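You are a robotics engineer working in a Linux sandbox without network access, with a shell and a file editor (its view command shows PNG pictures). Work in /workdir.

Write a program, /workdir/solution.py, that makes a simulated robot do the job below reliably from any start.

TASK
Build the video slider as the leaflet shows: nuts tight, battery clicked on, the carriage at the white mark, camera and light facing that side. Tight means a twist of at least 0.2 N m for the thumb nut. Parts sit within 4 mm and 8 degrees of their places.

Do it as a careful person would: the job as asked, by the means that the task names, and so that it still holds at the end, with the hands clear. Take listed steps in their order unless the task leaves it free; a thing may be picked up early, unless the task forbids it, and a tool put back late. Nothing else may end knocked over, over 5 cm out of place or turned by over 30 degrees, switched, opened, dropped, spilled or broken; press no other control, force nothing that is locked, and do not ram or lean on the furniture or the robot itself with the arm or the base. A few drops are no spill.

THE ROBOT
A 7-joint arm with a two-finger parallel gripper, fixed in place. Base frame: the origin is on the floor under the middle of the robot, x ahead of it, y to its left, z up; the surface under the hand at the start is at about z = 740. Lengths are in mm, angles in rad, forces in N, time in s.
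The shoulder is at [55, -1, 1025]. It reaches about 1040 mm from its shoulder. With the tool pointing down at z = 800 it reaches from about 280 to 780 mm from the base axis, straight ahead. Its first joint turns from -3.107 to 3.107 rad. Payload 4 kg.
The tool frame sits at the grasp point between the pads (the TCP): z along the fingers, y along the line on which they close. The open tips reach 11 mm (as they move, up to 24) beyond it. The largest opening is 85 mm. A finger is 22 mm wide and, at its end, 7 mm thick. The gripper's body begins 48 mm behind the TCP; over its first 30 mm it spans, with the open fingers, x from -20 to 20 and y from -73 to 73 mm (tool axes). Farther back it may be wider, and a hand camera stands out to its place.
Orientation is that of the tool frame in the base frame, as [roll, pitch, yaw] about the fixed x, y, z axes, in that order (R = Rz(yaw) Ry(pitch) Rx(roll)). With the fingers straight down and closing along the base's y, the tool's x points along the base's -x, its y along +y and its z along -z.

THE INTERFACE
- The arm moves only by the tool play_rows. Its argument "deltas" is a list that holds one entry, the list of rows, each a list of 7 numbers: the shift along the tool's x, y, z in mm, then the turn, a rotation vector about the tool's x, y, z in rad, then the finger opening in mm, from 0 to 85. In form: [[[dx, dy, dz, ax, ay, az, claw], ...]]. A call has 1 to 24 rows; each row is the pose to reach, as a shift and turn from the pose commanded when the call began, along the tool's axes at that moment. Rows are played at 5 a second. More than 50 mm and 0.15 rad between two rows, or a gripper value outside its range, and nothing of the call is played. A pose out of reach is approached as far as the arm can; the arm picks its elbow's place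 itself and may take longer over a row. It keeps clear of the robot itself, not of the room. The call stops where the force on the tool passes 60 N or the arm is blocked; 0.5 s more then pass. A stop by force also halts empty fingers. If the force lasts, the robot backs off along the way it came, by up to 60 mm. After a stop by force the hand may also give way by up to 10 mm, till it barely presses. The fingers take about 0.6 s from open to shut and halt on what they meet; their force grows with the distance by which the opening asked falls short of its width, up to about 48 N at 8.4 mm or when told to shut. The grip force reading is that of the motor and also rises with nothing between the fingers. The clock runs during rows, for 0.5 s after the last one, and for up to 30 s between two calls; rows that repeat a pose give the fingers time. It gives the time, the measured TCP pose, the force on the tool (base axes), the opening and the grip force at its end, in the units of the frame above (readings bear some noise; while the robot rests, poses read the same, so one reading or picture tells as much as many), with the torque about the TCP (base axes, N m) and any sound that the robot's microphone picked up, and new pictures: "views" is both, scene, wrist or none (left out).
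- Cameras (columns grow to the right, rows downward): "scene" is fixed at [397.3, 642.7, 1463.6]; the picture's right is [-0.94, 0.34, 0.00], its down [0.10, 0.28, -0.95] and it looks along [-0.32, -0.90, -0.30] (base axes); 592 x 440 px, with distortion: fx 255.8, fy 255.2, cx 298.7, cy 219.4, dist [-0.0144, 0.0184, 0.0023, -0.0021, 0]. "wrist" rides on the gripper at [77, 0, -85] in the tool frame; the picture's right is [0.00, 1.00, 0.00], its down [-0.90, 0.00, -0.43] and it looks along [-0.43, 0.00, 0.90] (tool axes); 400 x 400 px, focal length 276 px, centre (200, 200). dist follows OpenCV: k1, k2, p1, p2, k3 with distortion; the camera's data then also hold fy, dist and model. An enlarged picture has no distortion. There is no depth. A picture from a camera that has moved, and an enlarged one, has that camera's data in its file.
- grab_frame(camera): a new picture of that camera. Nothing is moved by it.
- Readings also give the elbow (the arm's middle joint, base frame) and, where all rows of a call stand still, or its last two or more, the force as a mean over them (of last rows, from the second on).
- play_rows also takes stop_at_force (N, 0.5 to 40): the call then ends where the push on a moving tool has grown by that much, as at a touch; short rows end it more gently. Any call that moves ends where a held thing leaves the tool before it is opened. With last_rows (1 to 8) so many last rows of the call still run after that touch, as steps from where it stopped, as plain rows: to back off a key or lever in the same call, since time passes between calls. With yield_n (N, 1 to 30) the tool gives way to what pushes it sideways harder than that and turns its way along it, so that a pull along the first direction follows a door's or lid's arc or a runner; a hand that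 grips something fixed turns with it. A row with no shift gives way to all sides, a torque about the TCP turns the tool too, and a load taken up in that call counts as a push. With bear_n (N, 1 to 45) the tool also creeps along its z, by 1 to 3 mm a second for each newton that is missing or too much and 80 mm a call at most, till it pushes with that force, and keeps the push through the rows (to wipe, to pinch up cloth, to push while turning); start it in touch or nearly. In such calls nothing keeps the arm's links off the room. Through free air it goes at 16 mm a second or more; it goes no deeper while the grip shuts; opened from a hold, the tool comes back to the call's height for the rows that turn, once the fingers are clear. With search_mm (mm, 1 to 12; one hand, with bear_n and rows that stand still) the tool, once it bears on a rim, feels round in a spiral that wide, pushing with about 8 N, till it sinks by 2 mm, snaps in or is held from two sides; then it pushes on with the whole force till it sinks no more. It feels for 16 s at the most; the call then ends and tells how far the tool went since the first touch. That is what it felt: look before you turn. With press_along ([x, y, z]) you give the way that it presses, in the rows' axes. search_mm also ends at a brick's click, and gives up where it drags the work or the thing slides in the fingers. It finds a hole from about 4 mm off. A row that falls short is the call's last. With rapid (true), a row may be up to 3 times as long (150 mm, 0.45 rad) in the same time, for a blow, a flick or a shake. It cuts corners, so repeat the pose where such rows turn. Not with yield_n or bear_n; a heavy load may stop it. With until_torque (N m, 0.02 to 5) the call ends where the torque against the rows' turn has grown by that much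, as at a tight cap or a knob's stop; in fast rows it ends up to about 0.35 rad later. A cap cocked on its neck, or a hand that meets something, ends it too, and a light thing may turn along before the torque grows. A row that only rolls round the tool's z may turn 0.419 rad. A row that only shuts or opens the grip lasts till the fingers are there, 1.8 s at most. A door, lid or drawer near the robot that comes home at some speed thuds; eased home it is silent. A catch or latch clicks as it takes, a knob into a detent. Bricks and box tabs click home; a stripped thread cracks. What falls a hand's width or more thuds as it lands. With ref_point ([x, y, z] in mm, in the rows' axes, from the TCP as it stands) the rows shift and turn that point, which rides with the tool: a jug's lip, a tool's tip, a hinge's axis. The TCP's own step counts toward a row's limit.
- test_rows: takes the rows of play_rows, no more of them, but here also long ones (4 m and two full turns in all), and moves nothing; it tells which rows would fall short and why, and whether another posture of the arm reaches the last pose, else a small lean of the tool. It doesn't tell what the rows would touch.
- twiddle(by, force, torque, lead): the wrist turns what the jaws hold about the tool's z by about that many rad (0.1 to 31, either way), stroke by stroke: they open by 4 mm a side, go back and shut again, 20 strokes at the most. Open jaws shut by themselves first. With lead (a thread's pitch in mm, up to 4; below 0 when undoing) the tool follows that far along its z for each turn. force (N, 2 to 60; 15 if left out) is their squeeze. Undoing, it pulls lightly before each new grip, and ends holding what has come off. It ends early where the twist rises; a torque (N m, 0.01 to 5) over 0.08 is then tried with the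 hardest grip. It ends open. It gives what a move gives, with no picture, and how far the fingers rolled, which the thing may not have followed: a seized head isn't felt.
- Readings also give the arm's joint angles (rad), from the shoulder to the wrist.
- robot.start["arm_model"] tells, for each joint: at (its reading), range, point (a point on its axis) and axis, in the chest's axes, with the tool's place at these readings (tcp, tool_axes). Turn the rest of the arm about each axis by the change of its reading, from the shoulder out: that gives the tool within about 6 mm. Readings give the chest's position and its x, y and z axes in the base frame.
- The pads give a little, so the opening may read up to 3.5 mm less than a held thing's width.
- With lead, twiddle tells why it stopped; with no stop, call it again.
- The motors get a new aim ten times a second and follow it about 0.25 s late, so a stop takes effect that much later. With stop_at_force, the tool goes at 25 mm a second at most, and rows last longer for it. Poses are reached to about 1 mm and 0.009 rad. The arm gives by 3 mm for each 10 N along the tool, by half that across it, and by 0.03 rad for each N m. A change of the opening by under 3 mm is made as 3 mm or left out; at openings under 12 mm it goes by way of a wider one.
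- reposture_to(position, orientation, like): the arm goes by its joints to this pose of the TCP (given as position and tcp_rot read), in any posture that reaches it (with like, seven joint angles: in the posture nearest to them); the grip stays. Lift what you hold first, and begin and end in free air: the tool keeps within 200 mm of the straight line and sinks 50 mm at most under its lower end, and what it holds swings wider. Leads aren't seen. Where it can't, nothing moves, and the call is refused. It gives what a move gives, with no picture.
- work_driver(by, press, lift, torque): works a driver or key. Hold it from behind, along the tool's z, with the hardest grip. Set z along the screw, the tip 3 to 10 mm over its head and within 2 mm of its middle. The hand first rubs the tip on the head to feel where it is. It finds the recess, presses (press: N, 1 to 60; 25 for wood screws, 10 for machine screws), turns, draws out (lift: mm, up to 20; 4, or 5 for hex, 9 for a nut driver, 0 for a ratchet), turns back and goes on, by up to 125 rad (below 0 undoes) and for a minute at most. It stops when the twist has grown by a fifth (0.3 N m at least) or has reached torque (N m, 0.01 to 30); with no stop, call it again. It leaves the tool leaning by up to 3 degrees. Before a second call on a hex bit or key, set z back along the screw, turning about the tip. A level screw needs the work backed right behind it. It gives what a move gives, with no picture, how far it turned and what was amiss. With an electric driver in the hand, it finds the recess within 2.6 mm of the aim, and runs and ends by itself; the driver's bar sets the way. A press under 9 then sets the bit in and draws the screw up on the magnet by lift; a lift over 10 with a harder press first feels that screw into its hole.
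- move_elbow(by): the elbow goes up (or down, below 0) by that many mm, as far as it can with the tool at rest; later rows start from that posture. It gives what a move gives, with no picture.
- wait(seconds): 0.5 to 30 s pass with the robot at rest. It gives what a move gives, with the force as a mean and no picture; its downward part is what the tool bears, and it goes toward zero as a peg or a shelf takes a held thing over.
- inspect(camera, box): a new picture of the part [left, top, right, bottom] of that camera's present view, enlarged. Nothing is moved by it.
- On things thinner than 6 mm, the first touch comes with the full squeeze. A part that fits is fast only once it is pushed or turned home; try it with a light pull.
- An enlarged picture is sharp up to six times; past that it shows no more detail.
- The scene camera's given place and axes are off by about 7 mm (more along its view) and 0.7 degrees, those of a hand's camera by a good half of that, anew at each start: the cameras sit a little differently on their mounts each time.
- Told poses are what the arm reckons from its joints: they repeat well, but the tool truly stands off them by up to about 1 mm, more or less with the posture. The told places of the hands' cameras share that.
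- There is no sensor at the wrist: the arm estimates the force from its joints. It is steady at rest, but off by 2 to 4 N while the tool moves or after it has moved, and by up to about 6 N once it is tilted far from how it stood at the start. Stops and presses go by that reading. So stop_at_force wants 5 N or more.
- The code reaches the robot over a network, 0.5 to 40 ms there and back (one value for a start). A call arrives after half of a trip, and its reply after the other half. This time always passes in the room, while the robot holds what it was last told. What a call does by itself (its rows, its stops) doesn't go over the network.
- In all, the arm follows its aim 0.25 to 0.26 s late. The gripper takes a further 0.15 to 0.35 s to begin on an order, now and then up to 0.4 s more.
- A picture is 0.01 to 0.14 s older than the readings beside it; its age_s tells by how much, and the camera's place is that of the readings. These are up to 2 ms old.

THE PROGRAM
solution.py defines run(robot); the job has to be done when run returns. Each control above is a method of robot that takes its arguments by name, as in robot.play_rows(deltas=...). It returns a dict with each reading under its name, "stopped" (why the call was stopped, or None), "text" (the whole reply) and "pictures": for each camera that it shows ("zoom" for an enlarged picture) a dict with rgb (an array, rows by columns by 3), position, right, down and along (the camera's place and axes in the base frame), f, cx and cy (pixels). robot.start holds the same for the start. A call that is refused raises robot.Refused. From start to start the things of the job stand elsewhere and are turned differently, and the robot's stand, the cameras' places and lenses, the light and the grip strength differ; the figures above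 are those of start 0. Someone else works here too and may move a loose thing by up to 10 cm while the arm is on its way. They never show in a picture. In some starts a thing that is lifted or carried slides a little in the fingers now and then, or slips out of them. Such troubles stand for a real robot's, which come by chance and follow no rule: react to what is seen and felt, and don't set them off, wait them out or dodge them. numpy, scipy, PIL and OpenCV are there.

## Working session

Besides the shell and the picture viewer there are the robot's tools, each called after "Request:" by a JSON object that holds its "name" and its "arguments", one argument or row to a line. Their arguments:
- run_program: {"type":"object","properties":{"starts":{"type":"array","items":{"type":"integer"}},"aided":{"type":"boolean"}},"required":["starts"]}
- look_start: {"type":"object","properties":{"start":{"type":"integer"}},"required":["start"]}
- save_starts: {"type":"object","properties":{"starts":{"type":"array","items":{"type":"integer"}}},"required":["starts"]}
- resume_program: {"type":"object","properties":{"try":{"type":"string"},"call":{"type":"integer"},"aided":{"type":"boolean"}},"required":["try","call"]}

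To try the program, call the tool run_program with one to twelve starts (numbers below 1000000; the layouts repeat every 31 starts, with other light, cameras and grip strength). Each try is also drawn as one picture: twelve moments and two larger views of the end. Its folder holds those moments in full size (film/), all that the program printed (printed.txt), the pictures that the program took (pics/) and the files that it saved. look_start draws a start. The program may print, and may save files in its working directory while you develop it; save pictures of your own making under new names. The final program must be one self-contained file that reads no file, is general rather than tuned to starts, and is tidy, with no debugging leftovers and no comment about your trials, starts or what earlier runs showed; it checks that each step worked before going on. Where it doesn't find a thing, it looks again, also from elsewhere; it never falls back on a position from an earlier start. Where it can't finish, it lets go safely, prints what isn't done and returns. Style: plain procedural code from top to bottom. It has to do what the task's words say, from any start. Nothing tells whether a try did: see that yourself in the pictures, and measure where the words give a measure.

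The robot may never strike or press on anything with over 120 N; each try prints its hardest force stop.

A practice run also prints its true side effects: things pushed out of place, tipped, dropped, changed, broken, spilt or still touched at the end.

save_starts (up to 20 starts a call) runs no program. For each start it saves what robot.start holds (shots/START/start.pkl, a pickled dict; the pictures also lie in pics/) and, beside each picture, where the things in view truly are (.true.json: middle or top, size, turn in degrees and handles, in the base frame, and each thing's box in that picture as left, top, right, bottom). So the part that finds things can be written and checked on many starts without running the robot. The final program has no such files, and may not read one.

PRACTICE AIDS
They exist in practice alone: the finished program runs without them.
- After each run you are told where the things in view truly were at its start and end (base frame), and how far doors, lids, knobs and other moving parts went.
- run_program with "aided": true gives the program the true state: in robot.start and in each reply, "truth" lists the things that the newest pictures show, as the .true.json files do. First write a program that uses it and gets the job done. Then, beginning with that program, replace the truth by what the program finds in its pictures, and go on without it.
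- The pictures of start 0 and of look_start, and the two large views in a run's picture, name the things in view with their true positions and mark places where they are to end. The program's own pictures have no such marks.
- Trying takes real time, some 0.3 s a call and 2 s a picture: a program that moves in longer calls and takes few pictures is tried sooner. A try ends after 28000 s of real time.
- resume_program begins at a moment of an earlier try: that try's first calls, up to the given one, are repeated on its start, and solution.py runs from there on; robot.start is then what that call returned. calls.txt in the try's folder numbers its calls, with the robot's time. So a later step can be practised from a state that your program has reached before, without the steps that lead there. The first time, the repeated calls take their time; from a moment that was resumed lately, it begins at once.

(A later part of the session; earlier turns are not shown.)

```bash
cd /workdir && cat src/60_handle.py
```

```text
# ---------------------------------------------------------------- choosing a grip

STEEPEST = 1.2
SKEWS = [lean * X + twist * Z for lean in (0, 0.12, -0.12, 0.25, -0.25) for twist in (0, 0.25, -0.25)]


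def ways_to_hold(kind):
    """Poses of the tool in a part's frame in which the pads meet two of its faces, as (cost, grip, pose)."""
    for g in kind.grips:
        upright = X if g.across[2] else Z
        faces = kind.body.cloud - g.middle
        faces = faces[abs(abs(faces @ g.across) - g.width / 2) < 0.8]
        for angle in np.arange(48) * TURN / 48:
            z = np.cos(angle) * upright + np.sin(angle) * np.cross(g.across, upright)
            for rank, depth in enumerate(g.depths):
                touching = ((faces @ z < depth - 0.7) & (abs(faces @ np.cross(g.across, z)) < 10.3)).any()
                for y in (g.across, -g.across) if touching else ():
                    T = pose(g.middle + z * (depth - tip_of(g.width)))
                    T[:3, :3] = np.column_stack([np.cross(y, z), y, z])
                    yield g.cost + 0.3 * rank, g, T


def crowding(T, width, opening, others):
    """How tight it is for the hand to open and shut at that pose; endless where it would touch."""
    cost = 0.0
    for shape in (hand(width), hand(opening)):
        for body, least, wanted in ((shape.pads, 1.0, 3.5), (shape.rest, 2.0, 9.0)):
            gap = lowest(body, T) - BENCH
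            gap = gap if gap < least else min(gap, gap_to(body, T, others))
            if gap < least:
                return np.inf
            cost += 0.6 * (max(wanted - gap, 0) / (wanted - least)) ** 2
    return cost


def clutter(places, pictures):
    """For places on the bench, how far the pictures agree that something unknown lies there."""
    votes, views, others = np.zeros(len(places)), np.full(len(places), 0.3), blockers_of(state.held)
    for picture in pictures:
        seen, pixels = unblocked(picture, places, others), project(picture, places)
        tinted = sample(colour_masks(picture), pixels) >> COLOURS.index('grey') & 1 == 0
        votes += seen & (tinted | (sample(edge_mask(picture), pixels) > 0))
        views += seen
    return votes / views


def plan_grip(part, targets=None, lift=20, steepest=STEEPEST, pictures=(), skews=SKEWS[:1], source=None):
    """The best way to take a part from where it lies, and on to one of the targets if there are any; else None.

    A skew is a turn of the tool off the part's faces, which the shutting fingers take out of it.
    """
    others = blockers_of(part)
    sources, goals = (part.T if source is None else source) @ np.array(part.kind.alike), np.array(targets)

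    def ends(poses, hold, limit, lift):
        tools = poses @ hold
        tilts = np.arccos(np.clip(-tools[:, 2, 2], -1, 1))
        usable = (tilts < limit) & (abs(tools[:, 2, 1]) < 0.55)
        if not usable.any():
            return []
        costs = strain(np.array([tools, pose(lift * Z) @ tools])).max(axis=0) + 1.5 * tilts ** 2 + 6 * tools[:, 2, 1] ** 2
        return [(cost, U) for cost, U in zip(costs[usable], poses[usable]) if cost < np.inf]

    def taking(way, U, spare):
        T, width, cloud = U @ way.approach, way.grip.width, part.body.cloud
        cost = crowding(T, width, width + spare, others)
        if (cost == np.inf or distance(hand(width).rest.solids, apply(inv(way.hold), cloud)).min() < -0.5
                or distance(hand(width + spare).pads.solids, apply(inv(way.approach), cloud)).min() < 1.5):
            return np.inf
        tips = apply(T, hand(width + spare).pads.cloud) * (1, 1, 0) + Z * BENCH
        return cost + 2 * clutter(tips, pictures).mean()

    def tightness(way):
        width = way.grip.width
        takes = [(c + extra, (U, spare)) for c, U in way.takes for spare, extra in ((15, 0), (8, 0.4))]
        cost, way.take = cheapest(takes, lambda take: taking(way, *take))
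        if cost == np.inf or not targets:
            return cost - way.ease
        more, way.target = cheapest(way.puts, lambda U: crowding(U @ way.hold, width, width + 7, others))
        return cost + more - way.ease

    options = []
    for cost, g, hold in ways_to_hold(part.kind):
        puts = ends(goals, hold, steepest, lift) if targets else [(0.0, None)]
        for skew in skews if puts else ():
            approach = hold @ pose(tip_of(g.width) * Z, skew) @ pose(-tip_of(g.width) * Z)
            takes = ends(sources, approach, STEEPEST, 25)
            if takes:
                ease = min(takes, key=first)[0] + min(puts, key=first)[0]
                way = SimpleNamespace(grip=g, hold=hold, approach=approach, takes=takes, puts=puts, ease=ease)
                options.append((cost + ease + 3 * norm(skew), way))
    way = cheapest(options, tightness)[1]
    log_plan(part, way, pictures)
    return way


# ---------------------------------------------------------------- taking a part

# How a part may lie off its known pose in the fingers: (doubt, slide, reach, play), with z pointing down.
# Once it is lifted it may have slid between the pads, rolled between them or, less likely, moved any way.
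FRESH_GRIP = [(0.0, 0, 1.0, (0.8, 0.6, 0.15, 0.004, 0.008, 0.004)),
              (0.05, 0, 2.5, (1.5, 0.6, 0.15, 0.004, 0.008, 0.004)),
              (0.3, 0, 6.0, (4.0, 0.6, 2.0, 0.006, 0.15, 0.006))]
LIFTED = [(0.0, 0, 1.0, (0.1, 0.15, 0.5, 0.002, 0.005, 0.002)),
          *((0.1 + slide ** 2 / 2000, slide, 1.5, (0.2, 0.15, 1.5, 0.002, 0.01, 0.002)) for slide in range(-4, 15, 2)),
          (0.15, 0, 3.0, (0.3, 0.15, 0.5, 0.002, 0.005, 0.2)),
          *((0.22, slide, 2.5, (2.0, 0.15, 2.0, 0.004, 0.1, 0.004)) for slide in (0, 4, 8)),
          (0.25, 0, 6.0, (4.0, 0.15, 4.0, 0.004, 0.15, 0.05))]


def refit(part):
    """Checks from close by that a part is still there, and notes its pose."""
    pictures, others = [past_load(photograph(apply(part.T, part.body.cloud), 8))], blockers_of(part)
    T = fit_around(part.body, part.T, pictures, (1, 1, 0.2, 0.002, 0.002, 0.5 / part.body.radius), others, 1.5)
    found = support(part.body, T, pictures, others)
    log_fit('refit', part, found.edges, T, pictures, others, found.shown, (inv(part.T) @ T)[:3, 3])
    if found.shown > 0.1 and (found.edges < 0.35 or found.colours < 0.25):
        raise Trouble(f'the {part.name} is no longer where it was')
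    if part.body.radius < LONG:
        shift(part, T)


def squared(hold, g):
    """A part's pose in the tool frame, once the pads have centred it and lie flat on it."""
    middle, across = apply(hold, g.middle), hold[:3, :3] @ g.across
    return pose(middle * (1, 0, 1), swing(across, Y * np.sign(across[1]))) @ pose(-middle) @ hold


def gripping():
    return state.opening > max(state.held.width - 4, 0.6)


def check_grip():
    if not gripping():
        raise Trouble(f'the {state.held.name} has slipped out')


def take(part, way):
    """Grips a part and lifts it clear of whatever it stands in."""
    g, (source, spare) = way.grip, way.take
    shift(part, source)
    above = source @ way.approach
    rise = apply(source, part.body.cloud)[:, 2].max() + 9 - lowest(hand(g.width + spare).pads, above)
    set_claw(g.width + spare)
    travel(within_reach(moved(above, rise * Z)))
    refit(part)
    if glide(part.T @ way.approach, stop_at_force=9)['stopped']:
        glide(within_reach(moved(state.aim, rise * Z)))
        raise Trouble(f'the fingers met something at the {part.name}')
    trim()
    set_claw(g.width - part.kind.squeeze)
    log('grip', part.name, 'opening', state.opening, 'width', g.width)
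    if not g.width - 4.5 < state.opening < g.width + 2.5 or state.opening < 0.6:
        set_claw(g.width + spare)
        glide(within_reach(moved(state.aim, rise * Z)))
        raise Trouble(f'the fingers missed the {part.name}')
    state.held, state.hold, part.width, part.grip = part, squared(inv(state.tool) @ part.T, g), g.width, g
    look_at_hold(FRESH_GRIP)
    part.depth = next((h for h in range(0, 60, 4) if gap_to(part.body, moved(part.T, h * Z), blockers_of(part)) > 2), 15)
    glide(within_reach(moved(state.aim, max(part.depth + 6, 24) * Z)), 40, 0)
    check_grip()


def measure_hold(picture, cases=LIFTED):
    """Notes how the part sits in the fingers."""
    part, others = state.held, blockers_of(state.held)
    if part.body.radius > LONG:
        return
    down = unit(-picture.tool[2, :3] * (1, 0, 1))
    best = (-1.0, None)
    for doubt, slide, reach, play in cases:
        if 1 - doubt > best[0]:
            hold = pose(slide * down) @ state.hold
            about = picture.tool @ pose(apply(hold, part.grip.middle), swing(Z, down))
            T = fit(part.body, picture.tool @ hold, [picture], play, others, np.geomspace(reach, 0.4, 7), about)
            best = max(best, (support(part.body, T, [picture], others).edges - doubt, T), key=first)
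    log_hold(picture, best)
    state.hold = inv(picture.tool) @ best[1]


def look_at_hold(cases=LIFTED):
    measure_hold(photograph(apply(state.tool @ state.hold, state.held.body.cloud), 9), cases)


# ---------------------------------------------------------------- setting a part down

def over(target, height):
    """The pose of the tool that holds the part that high over its target."""
    return moved(target, height * Z) @ inv(state.hold)


def height_over(target):
    return (state.tool @ state.hold)[2, 3] - target[2, 3]


def let_go(spare=7.0):
    """Eases off the push, opens the fingers a little and draws them up."""
    part = state.held
    glide(moved(state.aim, max(state.tool[2, 3] - state.aim[2, 3] - 0.7, 0) * Z), 30)
    part.T, state.held = state.tool @ state.hold, None
    set_claw(max(part.width + spare, 12))
    rise = apply(part.T, part.body.cloud)[:, 2].max() + 10 - lowest(hand(state.opening).pads, state.tool)
    glide(within_reach(moved(state.aim, rise * Z)), 50, 0)


def sight_seat(host, seat, entry):
    """Measures the held part and its host in the same picture. Gives the seat's pose, or None if it is gone."""
    part, mouth = state.held, (host.T @ seat)[:3, 3] + entry * Z
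    about = apply(host.T, host.body.cloud)
    about = about[norm(about - mouth, axis=1) < 55]
    picture = photograph(np.vstack([about, apply(state.tool @ state.hold, part.body.cloud)]), 4)
    measure_hold(picture)
    others = blockers_of(host, part) + [(part.body, picture.tool @ state.hold)]
    T = fit_around(host.body, host.T, [picture], (1, 1, 0.1, 0.001, 0.001, 0.001), others, about=pose(mouth))
    found = support(host.body, T, [picture], others)
    log_fit('host', host, found.edges, T, [picture], others, found.shown, apply(T @ inv(host.T), mouth) - mouth)
    if found.shown > 0.05 and found.edges > 0.5:
        return T @ seat
    return host.T @ seat if found.shown < 0.1 else None


def push_home(target):
    """Pushes a push fit on, step by step, until it is at its seat or the push is firm."""
    for _ in range(24):
        push = glide(moved(state.aim, -3 * Z), 20)['wrist_force'][2]
        log_miss('forced', target)
        if push > 40 or push > 18 and height_over(target) < 1 or height_over(target) < -3 or not gripping():
            return


def lower(target, entry, rings=((0.9, 5, 2),)):
    """Lowers the held part into its seat, and tells whether it went in.

    Where it lands on the rim, it is lifted and tried a little aside, on rings (radius, tries, stride).
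    """
    aside = [radius * bearing(k * stride * TURN / count) for radius, count, stride in rings for k in range(count)]
    for offset in [0 * X] + aside:
        goal = moved(target, offset)
        glide(over(goal, entry + 2.5), 50, 2)
        trim()
        log_miss('above', goal)
        glide(over(goal, entry - 4.5), 12, stop_at_force=12)
        log_miss('landed', goal)
        before = entry
        while before > 2 and height_over(target) < before - 1.2 and gripping():
            before = height_over(target)
            glide(over(goal, -3), 35, stop_at_force=14)
            log_miss('pushed', goal)
        if state.held.kind.stiff and height_over(target) < entry - 5:
            push_home(goal)
        check_grip()
        if height_over(target) < np.clip(entry - 5, min(2, 0.55 * entry), 9):
            return True
        glide(over(goal, max(entry, height_over(target)) + 2.5), 30, 0)
        look_at_hold()
    return False


def set_in(host, seat, turn, entry):
    """Takes the held part to its seat on the host. turn is the one of its like poses that it goes in with."""
    rings = ((0.9, 5, 2), (1.8, 11, 3))
    for attempt in range(3):
        if attempt:
            locate(host)
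        travel(within_reach(over(host.T @ seat @ turn, entry + 20)))
        check_grip()
        target = sight_seat(host, seat, entry)
        if target is None and attempt:
            target = host.T @ seat
        if target is not None and lower(target @ turn, entry, rings[:attempt + 1]):
            return let_go()
    raise Trouble(f'the {state.held.name} does not go in')


def free_spots(count=6, cell=4.0):
    """The roomiest places on the bench among the things of the job, within easy reach."""
    middle = state.shoulder * (1, 1, 0) + 480 * bearing(state.ahead) + BENCH * Z
    line = np.arange(-220, 220, cell)
    places = middle + np.array(np.meshgrid(line, line, [0.0])).reshape(3, -1).T
    free = np.zeros((len(line), len(line)), np.uint8)
    cv2.fillConvexPoly(free, np.round((state.work_area - places[0, :2]) / cell).astype(np.int32), 1)
    taken = clutter(places, look_around(middle)) > 0.45
    for body, T in blockers_of(state.held):
        outline = cv2.convexHull(np.round((apply(T, body.cloud) - places[0])[:, :2] / cell).astype(np.int32))
        cv2.fillConvexPoly(free, outline, 0)
    space = cell * cv2.distanceTransform(np.pad(free & ~taken.reshape(free.shape), 1), cv2.DIST_L2, 5)[1:-1, 1:-1]
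    merit = np.minimum(space.ravel(), 80) - 0.1 * abs(norm((places - state.shoulder)[:, :2], axis=1) - 500)
    spots = []
    for _ in range(count):
        spots.append(places[merit.argmax()])
        log('spot', spots[-1], space.ravel()[merit.argmax()])
        merit[norm(places - spots[-1], axis=1) < 30] = -np.inf
    return spots


def set_down(target):
    travel(within_reach(over(target, 20)))
    check_grip()
    look_at_hold()
    glide(over(target, -1.5), 25, stop_at_force=14)
    let_go()


def berths(part):
    """Sets of poses for a part on free spots of the bench, the most useful set first.

    Best is upright. Next is on its side across the arm's bearing, where the hand can lean farthest to stand it up.
    """
    def placed(stances, count):
        return [pose(spot * (1, 1, 0), (azimuth(spot) + a) * Z) @ pose(-apply(T, part.body.middle) * (1, 1, 0)) @ T
                for spot in spots for T in stances for a in np.arange(count) * TURN / count]

    spots, stances = free_spots(), [T for T in resting(part.kind) if abs(T[2, :3]).max() > 0.99]
    upright, square = placed(stances[:1], 12), placed(stances, 4)
    lying = [T for T in square if abs(T[:3, 2] @ bearing(azimuth(T[:3, 3]) + TURN / 4)) > 0.9]
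    yield upright
    yield from ([T] for T in lying if plan_grip(part, upright, source=T))
    yield lying
    yield square


def stage(part, pictures):
    """Moves a part to a free spot of the bench, and tells whether that was possible."""
    for skews in (SKEWS[:1], SKEWS):
        for wanted in berths(part) if plan_grip(part, skews=skews) else ():
            way = plan_grip(part, wanted, pictures=pictures, skews=skews) if wanted else None
            if way:
                take(part, way)
                set_down(way.target)
                return True
    return False


def loose_near(body, T, apart):
    """The loose parts that are within a hand's breadth of a body, the nearest first."""
    loose = [t for t in state.things if t.kind.grips and t.host is None and t.T is not None and t is not apart]
    gaps = [(distance(body.solids, apply(inv(T) @ t.T, t.body.middle)), t) for t in loose if t.body.radius < LONG]
    return [t for gap, t in sorted(gaps, key=first) if gap < 130]


def make_way(part, target):
    """Moves those loose parts aside that the hand could not get at once the part is at its target."""
    for other in loose_near(part.body, target, part):
        lying = part.T
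        part.T = moved(target, 4 * unit((other.T - target)[:3, 3] * (1, 1, 0)) + 4 * Z)
        hemmed_in = not plan_grip(other)
        part.T = lying
        if hemmed_in and other.kind.play is FLAT:
            stage(other, locate(other))


def fetch(part, targets, lift):
    """Takes a part so that it can go to one of the targets, and gives that target.

    A part that lies too far off or on its side is first stood on a free spot, and so is one that is in its way.
    """
    for _ in range(5):
        pictures = locate(part)
        way = plan_grip(part, targets, lift, 0.6, pictures)
        if way:
            take(part, way)
            return way.target
        neighbours = [t for t in loose_near(part.body, part.T, part) if t.kind.play is FLAT]
        if not (stage(part, pictures) or any(stage(t, locate(t)) for t in neighbours)):
            break
    raise Trouble(f'the {part.name} cannot be gripped')
```

```bash
cd /workdir && cat src/70_job.py dev/e4.py
```

```text
# ---------------------------------------------------------------- finishing touches

def far_stud(base):
    """By how much the farther stud is too far off for the upright tool, and its place."""
    studs = [apply(base.T, np.array([s * STUD_X, 0, 47])) for s in SIDES]
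    return max(((posture(tool_pose(p + 30 * Z, (0, 0, 0), 0)).stretch - FULL_STRETCH + 19, p) for p in studs), key=first)


def draw_in(base):
    """Slides the far end of the base a little nearer, by its stud, if the nut could not be turned there."""
    if far_stud(base)[0] < 0:
        return
    locate(base)
    excess, stud = far_stud(base)
    out = bearing(azimuth(stud))
    pinch = tool_pose(stud, (0.15 + excess / 250) * np.cross(out, Z), 0) @ pose(-tip_of(6) * Z)
    set_claw(24)
    travel(moved(pinch, 25 * Z))
    if not glide(pinch, stop_at_force=9)['stopped']:
        set_claw(0)
        glide(moved(pinch, -max(excess + 5, 0) * out), 20, stop_at_force=25)
        set_claw(24)
    glide(moved(state.aim, 25 * Z))
    locate(base)


def twist_after(angle):
    """Turns the tool clockwise, and reads the twist against it."""
    return play([state.aim @ pose(turn=angle * Z)] * 3)['torque'][2]


def reach_round(nut):
    """Puts the open fingers round a nut on its stud, with room for the wrist to turn."""
    set_claw(40)
    travel(tool_pose(nut.T[:3, 3] + (4.5 + tip_of(26)) * Z, (0, 0, 0), 1.5))


def tighten(nut):
    """Runs a nut down its stud, then turns it on in small steps until the twist is well over what is asked."""
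    for _ in range(3):
        reach_round(nut)
        set_claw(22)
        glide(moved(state.aim, -1.2 * Z))
        for _ in range(5):
            reply = note(state.robot.twiddle(by=16, lead=1.0, torque=0.35))
            state.aim, state.claw = state.tool, state.opening
            log('twiddle', reply['fingers rolled'], reply['stopped'], state.tool[:3, 3] - nut.T[:3, 3])
            if reply['stopped']:
                break
        if not in_seat(nut, moved(nut.seat, -THREAD * Z)):
            continue
        reach_round(nut)
        free = np.mean([twist_after(0.1) for _ in range(4)])
        set_claw(0)
        twists = [0.0]
        while len(twists) < 6 or len(twists) < 14 and np.mean(twists[-2:]) < 1.9 * TIGHT:
            twists.append(twist_after(0.12) - free)
        log('twists', free, twists)
        set_claw(40)
        glide(moved(state.aim, 25 * Z), 50, 0)
        if np.sort(twists)[-2] > 1.3 * TIGHT:
            return
    raise Trouble('the nut does not get tight')


def click_on(battery):
    """Presses on the battery with the shut finger tips, harder and harder until it clicks."""
    if state.clicked:
        return
    top = apply(battery.T, battery.body.high[2] * Z)
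    lean = np.cross(bearing(azimuth(top)), Z)
    poses = [(tilt, tool_pose(top, tilt * lean, yaw_of(battery.T) - azimuth(top) + half) @ pose(-tip_of(0) * Z))
             for tilt in (0, 0.1, 0.2, 0.3) for half in (0, np.pi)]
    touch = min(((strain(moved(T, 15 * Z)) + 8 * tilt, T) for tilt, T in poses), key=first)[1]
    set_claw(0)
    travel(moved(touch, 15 * Z))
    for depth in np.arange(2, 42, 2.5):
        force = glide(moved(touch, -depth * Z), 20)['wrist_force']
        log('press', depth, force, state.tool[2, 3] - touch[2, 3])
        if state.clicked or norm(force) > 50:
            break
    glide(moved(touch, 15 * Z), 30)
    if not state.clicked:
        battery.host = None
        raise Trouble('the battery does not click')


def centre(carriage):
    """Pushes the carriage back to the white mark with the shut finger tips, if the work on it has shifted it."""
    locate(carriage.host)
    for _ in range(4):
        locate(carriage)
        offset = (inv(carriage.host.T) @ carriage.T)[0, 3]
        log('centre', offset)
        if abs(offset) < 1.8:
            return
        out = np.sign(offset) * bearing(yaw_of(carriage.T))
        end = carriage.T[:3, 3] + carriage.body.high[0] * out + 14 * Z
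        pushes = [tool_pose(end, swing(Z, unit(Z + away * out - inward * bearing(azimuth(end)))),
                            yaw_of(carriage.T) - azimuth(end) + half) @ pose(-tip_of(0) * Z)
                  for away in (0.7, 0.9) for inward in (0, 0.3, 0.6) for half in (0, np.pi)]
        pushes = [moved(T, (8 - ((apply(T, hand(0).pads.cloud) - end) @ out).min()) * out) for T in pushes]
        set_claw(0)
        ready = cheapest([(strain(T) + 4 * T[2, 1] ** 2, T) for T in pushes], lambda T: 0 if room(T) > 4 else np.inf)[1]
        if ready is None:
            break
        travel(ready)
        glide(moved(ready, -(abs(offset) + 8) * out), 10, stop_at_force=20)
        glide(ready, 30)
    raise Trouble('the carriage is off the white mark')


# ---------------------------------------------------------------- the job

TIGHT = 0.2
THREAD = 6.5


def step(name, host, place, entry, finish=None):
    """A part, what it goes onto, its seat there, how far over the seat they first meet, and what makes it fast."""
    return SimpleNamespace(name=name, host=host, seat=pose(place), entry=entry, finish=finish)


STEPS = {
    'right saddle': step('saddle', 'base', (STUD_X, 0, 12.3), 48.2),
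    'left saddle': step('saddle', 'base', (-STUD_X, 0, 12.3), 48.2),
    'back rod': step('rod', 'base', (0, ROD_Y, 32.6), 13),
    'front rod': step('rod', 'base', (0, -ROD_Y, 32.6), 13),
    'right clamp': step('clamp', 'base', (STUD_X, 0, 33.8), 26.7),
    'left clamp': step('clamp', 'base', (-STUD_X, 0, 33.8), 26.7),
    'right nut': step('nut', 'base', (STUD_X, 0, 49.2 + THREAD), 4.8, tighten),
    'left nut': step('nut', 'base', (-STUD_X, 0, 49.2 + THREAD), 4.8, tighten),
    'carriage': step('carriage', 'base', (0, 0, 34.3), 6),
    'level': step('level', 'carriage', (-48, 0, 21.2), 4.2),
    'riser': step('riser', 'carriage', (0, 0, 17.9), 7.5),
    'drive': step('drive', 'carriage', (46, 0, 10), 15.4),
    'left post': step('post', 'carriage', (-80, 0, 9.9), 15.5),
    'right post': step('post', 'carriage', (80, 0, 9.9), 15.5),
    'camera': step('camera', 'riser', (0, 0, 24.4), 7.6),
    'light': step('light', 'right post', (0, 0, 54.1), 15.9),
    'microphone': step('microphone', 'left post', (0, 0, 54.3), 15.7),
    'battery': step('battery', 'camera', (0, 0, 44.5), 3, click_on),
    'filter': step('filter', 'light', (0, -15.2, 4), 39.8),
    'windscreen': step('windscreen', 'microphone', (0, 0, 29.6), 30.2),
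}


def in_seat(part, seat):
    """Looks from two sides, and in doubt from two more, whether a part sits in that seat of its host."""
    host, pictures = part.host, []
    for turn in (0, 1.2):
        pictures += close_views(part, host.T @ seat, turn=turn)
        H = fit_around(host.body, host.T, pictures, (1, 1, 0.1, 1e-4, 1e-4, 1e-4), blockers_of(host))
        if quality(host.body, H, pictures, blockers_of(host)) > SURE:
            shift(host, H)
        elif turn:
            locate(host)
        wanted, others = host.T @ seat, blockers_of(part)
        T = fit_around(part.body, wanted, pictures, (3, 3, 3, 0.02, 0.02, 0.05), others, 1.5)
        found, error = quality(part.body, T, pictures, others), inv(wanted) @ T
        log_fit('seated', part, found, T, pictures, others, error[:3, 3], (turn_of(error) * 1000).round())
        if found > 0.5 and norm(apply(error, part.body.middle) - part.body.middle) < 2.6 and norm(turn_of(error)) < 0.1:
            part.T = fit(part.body, wanted, pictures, (2, 2, 0.2, 0.001, 0.001, 0.03), others)
            return True
    return False


def build_in(part, job):
    host = state.built[job.host]
    if part.host is None:
        if part.name == 'saddle':
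            draw_in(host)
        if part.name == 'carriage':
            locate(host)
        make_way(part, host.T @ job.seat)
        target = fetch(part, [host.T @ job.seat @ S for S in part.kind.alike], job.entry + 10)
        state.clicked = False
        set_in(host, job.seat, inv(host.T @ job.seat) @ target, job.entry)
        part.host, part.seat = host, job.seat
        if not in_seat(part, job.seat):
            part.host, part.fell = None, True
            raise Trouble(f'the {part.name} does not sit in its place')
    if job.finish:
        job.finish(part)


def free_hand():
    """After trouble: puts what the hand still holds back where it was, or notes where it fell."""
    part = state.held
    if part:
        play([state.aim] * 3)
    if part and not gripping():
        part.T, part.fell, state.held = state.tool @ state.hold, True, None
        part.T = moved(part.T, (BENCH - lowest(part.body, part.T)) * Z)
    elif part:
        glide(within_reach(moved(state.aim, 20 * Z)), 40, 0)
        travel(within_reach(over(part.T, part.depth + 20)))
        look_at_hold()
        if not lower(part.T, max(part.depth - 3, 8)):
            glide(over(part.T, 0), 25, stop_at_force=8)
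        let_go()


def insist(action, *arguments, tries=5):
    """Tries an action until it works; tells whether it did."""
    for _ in range(tries):
        try:
            free_hand()
            action(*arguments)
            return True
        except (Trouble, state.robot.Refused) as trouble:
            print(f'Trouble: {trouble}.')
            log('TROUBLE', trouble)
    return False


def withdraw():
    travel(state.home)


def begin(robot):
    start = robot.start
    chest = np.array(start['chest position']), np.array(start['chest axes'])
    vars(state).update(robot=robot, lens=start['pictures']['wrist'], mount=NOMINAL_MOUNT, camera_gaps=[],
                       cast=np.ones(3, np.float32), things=[], built={}, held=None, hold=None, claw=85.0, clicked=False,
                       shoulder=chest[0] + np.array([*start['arm_model']['point'][0][:2], 0]) @ chest[1])
    note(start)
    state.aim = state.home = state.tool
    log_begin()


def build():
    """Goes through the steps of the leaflet. Gives what is left undone."""
    if not state.things and not insist(survey, tries=2):
        return list(STEPS)
    state.built['base'] = named('base')[0]
    for number, (title, job) in enumerate(STEPS.items()):
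        if title in state.built:
            continue
        log_mark(title)
        part = min((t for t in named(job.name) if t.host is None), key=lambda t: t.T is None)
        if not insist(build_in, part, job):
            return list(STEPS)[number:]
        state.built[title] = part
    log_mark('centre')
    return [] if insist(centre, state.built['carriage'], tries=2) else ['carriage at the white mark']


def run(robot):
    begin(robot)
    undone = build()
    log_mark('end')
    insist(withdraw)
    print('Not done: ' + ', '.join(undone) + '.' if undone else 'The slider is built.')
def experiment(robot):
    """Lets parts fall on the way, to practise the recovery."""
    global play, set_in
    begin(robot)
    rng = np.random.default_rng(int(abs(sum(robot.start['position'])) * 10) + SALT)
    chosen = set(rng.choice(list(STEPS), COUNT, replace=False, p=np.array([WEIGHT.get(j.name, 1.0) for j in STEPS.values()]) / sum(WEIGHT.get(j.name, 1.0) for j in STEPS.values())))
    real_play, real_set_in = play, set_in
    DEV.drop = DEV.armed = False

    def play(path, **options):
        if not DEV.armed or len(path) < 12:
            return real_play(path, **options)
        DEV.armed = False
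        d = np.array([norm((T - path[0])[:2, 3]) for T in path])
        k = int(np.argmax(d > max(5, rng.uniform(0, 0.7) * d[-1])))
        real_play(path[:k])
        state.claw = min(85.0, state.held.width + 14.0)
        real_play([path[k]] * 4)
        log('DROPPED', state.held.name, (state.tool @ state.hold)[:3, 3].round())
        set_claw(0)
        raise Trouble('dropped ' + state.held.name)

    def set_in(*a):
        DEV.armed, DEV.drop = DEV.drop, False
        return real_set_in(*a)

    if not state.things: insist(survey, tries=2)
    state.built['base'] = named('base')[0]
    failed = []
    for title, job in STEPS.items():
        if title in state.built or job.host not in state.built: continue
        log_mark(title)
        DEV.drop = title in chosen
        part = min((t for t in named(job.name) if t.host is None), key=lambda t: (t.T is None, t.fell))
        if insist(build_in, part, job, tries=3): state.built[title] = part
        else:
            failed.append(title)
            if job.name in ('saddle', 'rod'): break
    log_mark('centre')
    if 'carriage' in state.built: insist(centre, state.built['carriage'], tries=2)
    log_mark('end')
    insist(withdraw)
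    print('failed', failed)
SALT, COUNT, WEIGHT = 0, 7, {'rod': 0.3, 'saddle': 0.5, 'clamp': 0.6, 'nut': 0.6, 'post': 0.6, 'filter': 2}
```

```bash
cd /workdir && cat dev/show.py dev/lg.sh dev/off.py dev/devlog.py; ls runs/020_start33 | head -60
```

```text
exec(open('/workdir/dev/off.py').read())
# show.py RUN:START n1,n2-n3 [cols] [scale] [raw]
run=folder(sys.argv[1]); R=records(run); ims=[]; sc=float(sys.argv[4]) if sys.argv[4:] else 1
for a in sys.argv[2].split(','):
    a=a.split('-')
    for n in range(int(a[0]),int(a[-1])+1):
        if n not in R or R[n]['tag']=='overview': continue
        r=R[n]; pics,others=revive(run,r)
        for p in pics:
            im=overlay(p,[] if sys.argv[5:] else [(KINDS[r['name']].body,r['T'])],sc,others)
            cv2.putText(im,f"{n} {r['tag']} {r['name']} {r['q']:.2f}",(2,12),0,.45,(0,255,255),1); ims.append(im)
grid(ims,int(sys.argv[3]) if sys.argv[3:] else 4)
#!/bin/bash
# lg.sh RUN START FROM TO [grep]
awk -v a=$3 -v b=$4 '{n=substr($1,2)+0} n>=a && n<=b' /workdir/runs/$(printf %03d $1)_start$2/log.txt | grep -E "${5:-.}" | cut -d' ' -f1,3- | cut -c1-${W:-190}
import pickle,json,glob,time,sys
for f in sorted(glob.glob('/workdir/src/*.py')): exec(compile(open(f).read(),f,'exec'))
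log_picture=lambda *a:None
np.set_printoptions(suppress=True,precision=2,linewidth=200)
TRUE={'slider base':'base','rod saddle':'saddle','slider rod':'rod','rod clamp':'clamp','carriage':'carriage','bubble level':'level','camera riser':'riser','mini camera':'camera','accessory post':'post','memory drive':'drive','microphone':'microphone','windscreen':'windscreen','cube light':'light'}
def load(path):
    state.camera_gaps=[]; state.mount=NOMINAL_MOUNT.copy(); state.opening=85; state.cast=np.ones(3,np.float32); out=[]; state.things={}; state.held=None
    for p in pickle.load(open(path,'rb')):
        state.tool=p['T']; q=develop(p); q.tag=p['tag']; out.append(q)
    return out
def overlay(pic,items,scale=1,blockers=()):
    im=cv2.resize(getattr(pic,'rgb',pic.smooth).astype(np.uint8)[...,::-1].copy(),None,fx=scale,fy=scale,interpolation=cv2.INTER_CUBIC)
    for body,T in items:
        P=visible_edges(body,T,pic,blockers)[0]
        if len(P):
            for u in project(pic,P): cv2.circle(im,tuple(int(((v+.5)*scale-.5)*16) for v in u),9,(0,255,0),-1,cv2.LINE_AA,4)
    return im
def grid(ims,cols,fn='/workdir/tmp/a.png'):
    ims=list(ims)
    while len(ims)%cols: ims.append(ims[0]*0)
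    cv2.imwrite(fn,np.vstack([np.hstack(ims[i:i+cols]) for i in range(0,len(ims),cols)]))

def folder(a):
    a=a.split(':'); return glob.glob(f'/workdir/runs/{int(a[0]):03d}_'+('start'+a[1] if a[1:] else '*'))[0]
def records(run):
    out={}
    with open(run+'/fits.pkl','rb') as f:
        while True:
            try: r=pickle.load(f)
            except EOFError: return out
            out[r['n']]=r
def revive(run,r,offset=None):
    """pictures, blockers of a record"""
    state.mount=r['mount']; state.cast=r['cast']; pics=[]
    for m in r['pictures']:
        p=SimpleNamespace(**m,cache={}); f=sorted((f for f in glob.glob(m.get('folder',run)+'/pics/*.png') if '/000_' not in f),key=lambda f:int(f.split('/')[-1].split('_')[0]))[m['index']]
        p.rgb=cv2.imread(f)[...,::-1]; p.smooth=cv2.GaussianBlur(p.rgb.astype(np.float32),(0,0),.8); pics.append(p)
    return pics,[(KINDS[n].body,U) for n,U in r['others']]
log=lambda *a:print(*a)
for _n in 'log_fit log_hold log_plan log_miss log_stop log_sides'.split(): globals()[_n]=lambda *a,**k:None


# ======================= development only
import pickle, time, traceback, os
np.set_printoptions(suppress=True, precision=2, linewidth=220)
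DEV = SimpleNamespace(calls=0, time=0.0, records=[], truth={}, last=None, t0=time.time(), n=0, pics=0)


class Counting:
    def __init__(self, robot):
        self.robot, self.start, self.Refused = robot, robot.start, robot.Refused

    def __getattr__(self, name):
        def call(**kw):
            r = getattr(self.robot, name)(**kw)
            DEV.calls += 1
            DEV.time = r.get('time', DEV.time) or DEV.time
            DEV.last = r if 'wrist_force' in r else DEV.last
            DEV.pics += len(r.get('pictures') or ())
            if r.get('truth'): DEV.truth = r['truth']
            if 'sound' in r['text'].lower() or 'hear' in r['text'].lower(): log('SOUND', {k: v for k, v in r.items() if 'sound' in k or 'hear' in k} or r['text'])
            return r
        return call


def fmt(v):
    if isinstance(v, (float, np.floating)): return f'{v:.2f}'
    if isinstance(v, np.ndarray): return '[' + ' '.join(f'{x:.2f}'.rstrip('0').rstrip('.') for x in v.ravel()) + ']'
    if isinstance(v, (list, tuple)): return '(' + ' '.join(fmt(x) for x in v) + ')'
    return str(v)


def log(*a):
    with open('log.txt', 'a') as f: print(f'#{DEV.calls} {DEV.time:.0f}s', *[fmt(v) for v in a], file=f)


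def log_stop(reply, options):
    if reply['stopped'] and not options: log('STOP', reply['stopped'], reply['text'])


def log_picture(p):
    p.call, p.index, p.folder = DEV.calls, DEV.pics - 1, os.getcwd()


def brief(p):
    return {k: v for k, v in vars(p).items() if k not in ('smooth', 'cache')}


def name_of(body):
    return next(n for n, k in KINDS.items() if k.body is body)


def true_error(part, T):
    names = {'base': 'slider base', 'rod': 'slider rod', 'camera': 'mini camera'}
    m = apply(T, part.body.middle)
    e = [m - t['centre'] for t in DEV.truth if names.get(part.name, part.name) in t['name']]
    return min(e, key=norm) if e else ''


def log_fit(tag, part, found, T, pictures, others, *more, quiet=False):
    DEV.n += 1
    with open('fits.pkl', 'ab') as f:
        pickle.dump(dict(n=DEV.n, tag=tag, name=part.name, q=found, T=T, before=part.T, pictures=[brief(p) for p in pictures], mount=state.mount,
                         cast=state.cast, others=[(name_of(b), U) for b, U in others]), f)
    if not quiet: log(f'fit{DEV.n}', tag, part.name, 'q', found, T[:3, 3].round(1), *more, true_error(part, T))


def log_hold(picture, best):
    H = inv(picture.tool) @ best[1]; m = state.held.grip.middle
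    d = apply(H, m) - apply(state.hold, m); r = (turn_of(H @ inv(state.hold)) * 1000).round()
    log_fit('hold', state.held, *best, [picture], blockers_of(state.held), quiet=True)
    log(f'fit{DEV.n} hold', 'SLID' if norm(d) > 1.2 or norm(r) > 25 or best[0] < 0.45 else 'firm', state.held.name, best[0], d.round(1), r, 'true', tool_error(picture))


def tool_error(picture):
    e = true_error(state.held, picture.tool @ state.hold)
    return e if isinstance(e, str) else (-e @ picture.tool[:3, :3]).round(1)


def log_plan(part, way, pictures):
    if not pictures and way: return
    if way is None: return log('plan', part.name, 'none')
    A, B = way.take[0] @ way.approach, way.target @ way.hold
    log('plan', part.name, 'skew', turn_of(inv(way.hold) @ way.approach), 'width', way.grip.width, 'spare', way.take[1], 'tcp', way.hold[:3, 3], 'tilt', np.arccos(min(1, -A[2, 2])), np.arccos(min(1, -B[2, 2])),
        'roll', posture(A).roll, posture(B).roll, 'stretch', round(posture(A).stretch), round(posture(B).stretch))


def log_miss(tag, goal, reply=None):
    E = inv(goal) @ state.tool @ state.hold
    log(tag, E[:3, 3], (turn_of(E) * 1000).round(), 'F', DEV.last['wrist_force'], 'op', state.opening, (reply['stopped'] or '')[:60] if reply else '')


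def log_sides(results):
    if len(results) > 2: log('sides', *[x for s, q, T in sorted(results, key=first)[::-1][:5] for x in (round(s, 1), q, T[2, :3].round(1), '|')])


def log_mark(tag):
    log('=====', tag, f'real {time.time() - DEV.t0:.0f} cpu {time.process_time():.0f}')
    index = {id(t): k for k, t in enumerate(state.things)}
    snap = dict(calls=DEV.calls, mount=state.mount, cast=state.cast, gaps=state.camera_gaps, ahead=state.ahead, claw=state.claw, aim=state.aim,
                things=[(t.name, t.T, index.get(id(t.host)), t.seat) for t in state.things], built={k: index[id(t)] for k, t in state.built.items()},
                overview=[brief(p) for p in getattr(state, 'overview', [])], extra={k: getattr(state, k) for k in ('work_area', 'home', 'centre') if hasattr(state, k)})
    pickle.dump(snap, open(f'state_{DEV.calls}.pkl', 'wb'))


def log_begin():
    if RESUME:
        snap = pickle.loads(RESUME)
        vars(state).update(mount=snap['mount'], cast=snap['cast'], camera_gaps=snap['gaps'], ahead=snap['ahead'], claw=snap['claw'], aim=snap['aim'], **snap['extra'])
        state.things = [thing(n, T) for n, T, _, _ in snap['things']]
        for t, (_, _, h, seat) in zip(state.things, snap['things']):
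            t.host, t.seat = None if h is None else state.things[h], seat
        state.overview = []
        state.centre = getattr(state, 'centre', state.things[1].T[:3, 3])
        for m in snap.get('overview', []):
            files = sorted((f for f in os.listdir(m['folder'] + '/pics') if f.endswith('.png') and not f.startswith('000_')), key=lambda f: int(f.split('_')[0]))
            state.overview.append(SimpleNamespace(**m, cache={}, smooth=cv2.GaussianBlur(cv2.imread(m['folder'] + '/pics/' + files[m['index']])[..., ::-1].astype(np.float32), (0, 0), .8)))
        state.built = {k: state.things[i] for k, i in snap['built'].items()}


plain_run = run


def run(robot):
    robot = Counting(robot)
    if RESUME:
        DEV.calls = pickle.loads(RESUME)['calls']; DEV.pics = len(robot.start.get('pictures') or ())
        robot.start = {'arm_model': {'point': [[60, 0, 0]]}, **robot.start, 'pictures': robot.grab_frame(camera='wrist')['pictures']}
    try:
        (experiment if 'experiment' in globals() else plain_run)(robot)
    except Exception:
        log('CRASH', traceback.format_exc())
        print('CRASH', traceback.format_exc()[-300:])
calls.txt
film
film.png
fits.pkl
log.txt
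pics
printed.txt
solution.py
state_114.pkl
state_141.pkl
state_193.pkl
state_232.pkl
state_666.pkl
```

```bash
cd /workdir && for s in 33 34 37 38 41 44 48; do echo "== $s"; grep -E "DROPPED|TROUBLE" runs/020_start$s/log.txt | cut -c1-110; done
```

```text
== 33
#150 312s TROUBLE the saddle is no longer where it was
#254 540s DROPPED rod [340 -329 842]
#255 542s TROUBLE dropped rod
#456 853s TROUBLE the rod cannot be found
#666 1191s TROUBLE the rod cannot be found
== 34
#158 338s DROPPED saddle [593 -201 835]
#159 340s TROUBLE dropped saddle
#393 1030s DROPPED nut [655 -249 835]
#394 1032s TROUBLE dropped nut
#548 1516s DROPPED drive [415 -469 836]
#549 1518s TROUBLE dropped drive
#590 1578s TROUBLE the fingers missed the drive
#630 1635s TROUBLE the fingers missed the drive
#720 1812s DROPPED light [255 -503 868]
#721 1814s TROUBLE dropped light
#803 1990s DROPPED battery [317 -410 925]
#804 1992s TROUBLE dropped battery
#915 2212s DROPPED filter [214 -439 867]
#916 2214s TROUBLE dropped filter
#995 2305s TROUBLE the arm fell short of its aim
#1075 2401s TROUBLE the arm fell short of its aim
#1105 2449s DROPPED windscreen [425 -519 889]
#1106 2451s TROUBLE dropped windscreen
== 37
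#319 713s DROPPED clamp [398 -360 835]
#320 715s TROUBLE dropped clamp
#361 790s TROUBLE the fingers missed the clamp
#385 838s TROUBLE the fingers missed the clamp
#409 887s TROUBLE the fingers missed the clamp
#433 935s TROUBLE the fingers missed the clamp
#457 984s TROUBLE the fingers missed the clamp
#472 1013s DROPPED nut [385 -476 835]
#473 1015s TROUBLE dropped nut
#626 1206s TROUBLE the nut cannot be found
#791 1443s TROUBLE the nut cannot be found
#815 1500s TROUBLE a move was stopped (stopped in row 4: the held thing left the tool; the commanded pose is n
#1079 2095s TROUBLE the nut cannot be found
#1251 2364s TROUBLE the nut cannot be found
#1426 2643s TROUBLE the nut cannot be found
== 38
#258 527s DROPPED clamp [562 -273 835]
#259 529s TROUBLE dropped clamp
#414 821s DROPPED nut [683 -338 835]
#415 823s TROUBLE dropped nut
#672 1665s DROPPED carriage [502 -419 835]
#673 1668s TROUBLE dropped carriage
#867 2097s TROUBLE the carriage cannot be found
#1065 2584s TROUBLE the carriage cannot be found
== 41
#257 543s DROPPED clamp [426 -411 835]
#258 545s TROUBLE dropped clamp
#305 636s TROUBLE the clamp cannot be gripped
#313 658s TROUBLE the clamp cannot be gripped
#411 1014s DROPPED nut [778 -369 864]
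#412 1016s TROUBLE dropped nut
#565 1191s TROUBLE the nut cannot be found
#719 1382s TROUBLE the nut cannot be found
#928 1787s TROUBLE the carriage cannot be gripped
#1133 2165s TROUBLE the carriage cannot be gripped
#1342 2561s TROUBLE the carriage cannot be gripped
== 44
#133 266s DROPPED saddle [546 -230 835]
#134 268s TROUBLE dropped saddle
#333 711s TROUBLE a move was stopped (stopped in row 7: the held thing left the tool; the commanded pose is no
#676 1700s DROPPED riser [695 -369 864]
#677 1703s TROUBLE dropped riser
#819 1972s DROPPED post [317 -437 865]
#820 1974s TROUBLE dropped post
#883 2096s DROPPED light [401 -444 895]
#884 2099s TROUBLE dropped light
#1005 2356s DROPPED microphone [298 -574 867]
#1006 2358s TROUBLE dropped microphone
#1047 2437s DROPPED battery [364 -452 925]
#1048 2439s TROUBLE dropped battery
#1111 2552s TROUBLE the battery does not click
#1153 2626s TROUBLE the battery does not click
== 48
#120 240s TROUBLE the saddle is no longer where it was
#451 1282s DROPPED carriage [486 -385 835]
#452 1285s TROUBLE dropped carriage
#623 1595s TROUBLE the carriage cannot be found
#799 1980s TROUBLE the carriage cannot be found
```

```bash
cd /workdir && W=230 dev/lg.sh 20 33 250 470 | head -30; echo; W=200 dev/lg.sh 20 37 315 390 | head -40
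```

```text
#250 grip rod opening 14.70 width 15
#254 DROPPED rod [340 -329 842]
#255 TROUBLE dropped rod
#268 fit34 examine rod q 0.35 [345.9 -341.7 747.1] 4 [-14.08 11.28 -0.93]
#280 spotted rod ((0.28 [285 -436 759] [-0 -0 1]))
#280 spotted rod ((0.37 [309 -419 767] [-0 0 1]) (0.33 [369 -340 765] [0 0 1]) (0.33 [301 -420 789] [-0 -0 1]) (0.32 [332 -390 806] [-0 0 1]))
#291 sides 1.70 0.32 [-0 0 1] | 1.70 0.32 [-0 -0 1] | 0.40 0.29 [0 0 1] |
#291 fit35 examine rod q 0.32 [308.5 -417 765.2] 4 [-51.54 -64.01 17.24]
#302 sides 6.80 0.74 [-0 0 1] | 3.40 0.47 [0 -0 1] | 2.70 0.39 [0 0 1] |
#302 fit36 examine rod q 0.74 [360.8 -353.1 746.8] 4 [0.82 -0.13 -1.21]
#311 fit37 examine rod q 0.21 [295.8 -415.9 789] 4 [-64.21 -62.89 41.04]
#372 spotted rod ((0.31 [924 -90 747] [-0 0 1]))
#383 fit38 examine rod q 0.23 [930.7 -96.9 747.4] 4 [448.71 366.14 -24.63]
#383 spotted rod ()
#444 spotted rod ((0.35 [908 -95 759] [-0 0 1]) (0.20 [838 -271 747] [-0 -0 1]))
#456 fit39 examine rod q 0.17 [899.1 -82.5 747.2] 4 [417.09 380.54 -24.79]
#456 spotted rod ()
#456 TROUBLE the rod cannot be found
#468 fit40 examine rod q 0.34 [347.4 -343.1 747] 4 [-12.6 9.92 -1]

#315 grip clamp opening 59.20 width 58.80
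#316 fit49 hold SLID clamp 0.60 [-0.1 2.3 -0.3] [-2 -6 2] true [0.9 0.3 -0.2]
#319 DROPPED clamp [398 -360 835]
#320 TROUBLE dropped clamp
#326 sides 1.60 0.16 [0 0 -1] | 1.50 0.21 [0 -0 1] | 1.50 0.19 [0 1 0] | 1.30 0.19 [-0 0 1] | 0.30 0.05 [1 -0 0] |
#326 fit50 examine clamp q 0.16 [397.7 -369.2 754.2] 2 [-10.46 -33.88 -96.54]
#338 spotted clamp ((0.80 [381 -398 755] [0 0 -1]) (0.78 [381 -398 740] [0 0 1]) (0.38 [385 -398 750] [1 0 -0]) (0.36 [366 -428 769] [0 1 0]))
#342 sides 14.20 0.84 [0 -0 -1] | 14.00 0.83 [-0 0 -1] | 11.20 0.84 [0 -0 1] | 2.00 0.26 [-0 1 -0] | 2.00 0.25 [1 0.1 -0.1] |
#342 fit51 examine clamp q 0.84 [380.3 -399.4 755.2] 2 [-27.76 -64.33 -95.59]
#342 plan clamp none
#342 plan clamp none
#354 spot [450.46 -260.16 740] 67.11
#354 spot [414.46 -284.16 740] 60.73
#354 spot [478.46 -248.16 740] 48.00
#354 spot [186.46 -412.16 740] 52.79
#354 spot [206.46 -528.16 740] 47.94
#354 spot [462.46 -288.16 740] 39.15
#354 plan clamp none
#354 plan clamp none
#354 plan clamp none
#354 plan clamp none
#354 plan clamp none
#354 plan clamp skew [0.12 -0 0.25] width 58.80 spare 15 tcp [7.06 0 -12.05] tilt 0.40 1.18 roll 0.10 -2.74 stretch 641 567
#357 fit52 refit clamp q 0.73 [378.3 -399.4 755.3] 0.53 [-1.79 0.96 -0.14] [-29.79 -64.35 -95.43]
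#359 grip clamp opening 63.10 width 58.80
#361 TROUBLE the fingers missed the clamp
#365 sides 14.20 0.84 [-0 0 -1] | 13.80 0.82 [0 0 -1] | 11.00 0.83 [0 -0 1] | 2.50 0.29 [1 -0 -0.1] | 1.70 0.23 [-0 1 -0] |
#365 fit53 examine clamp q 0.84 [378.8 -400.5 755.3] 2 [-0.35 -1.46 -0.4]
#365 plan clamp none
#365 plan clamp none
#377 spot [458.46 -260.16 740] 67.94
#377 spot [414.46 -284.16 740] 60.73
#377 spot [178.46 -404.16 740] 62.38
#377 spot [154.46 -384.16 740] 61.60
#377 spot [482.46 -240.16 740] 44.00
#377 spot [482.46 -280.16 740] 42.39
#377 plan clamp none
#377 plan clamp none
#377 plan clamp none
#377 plan clamp none
```

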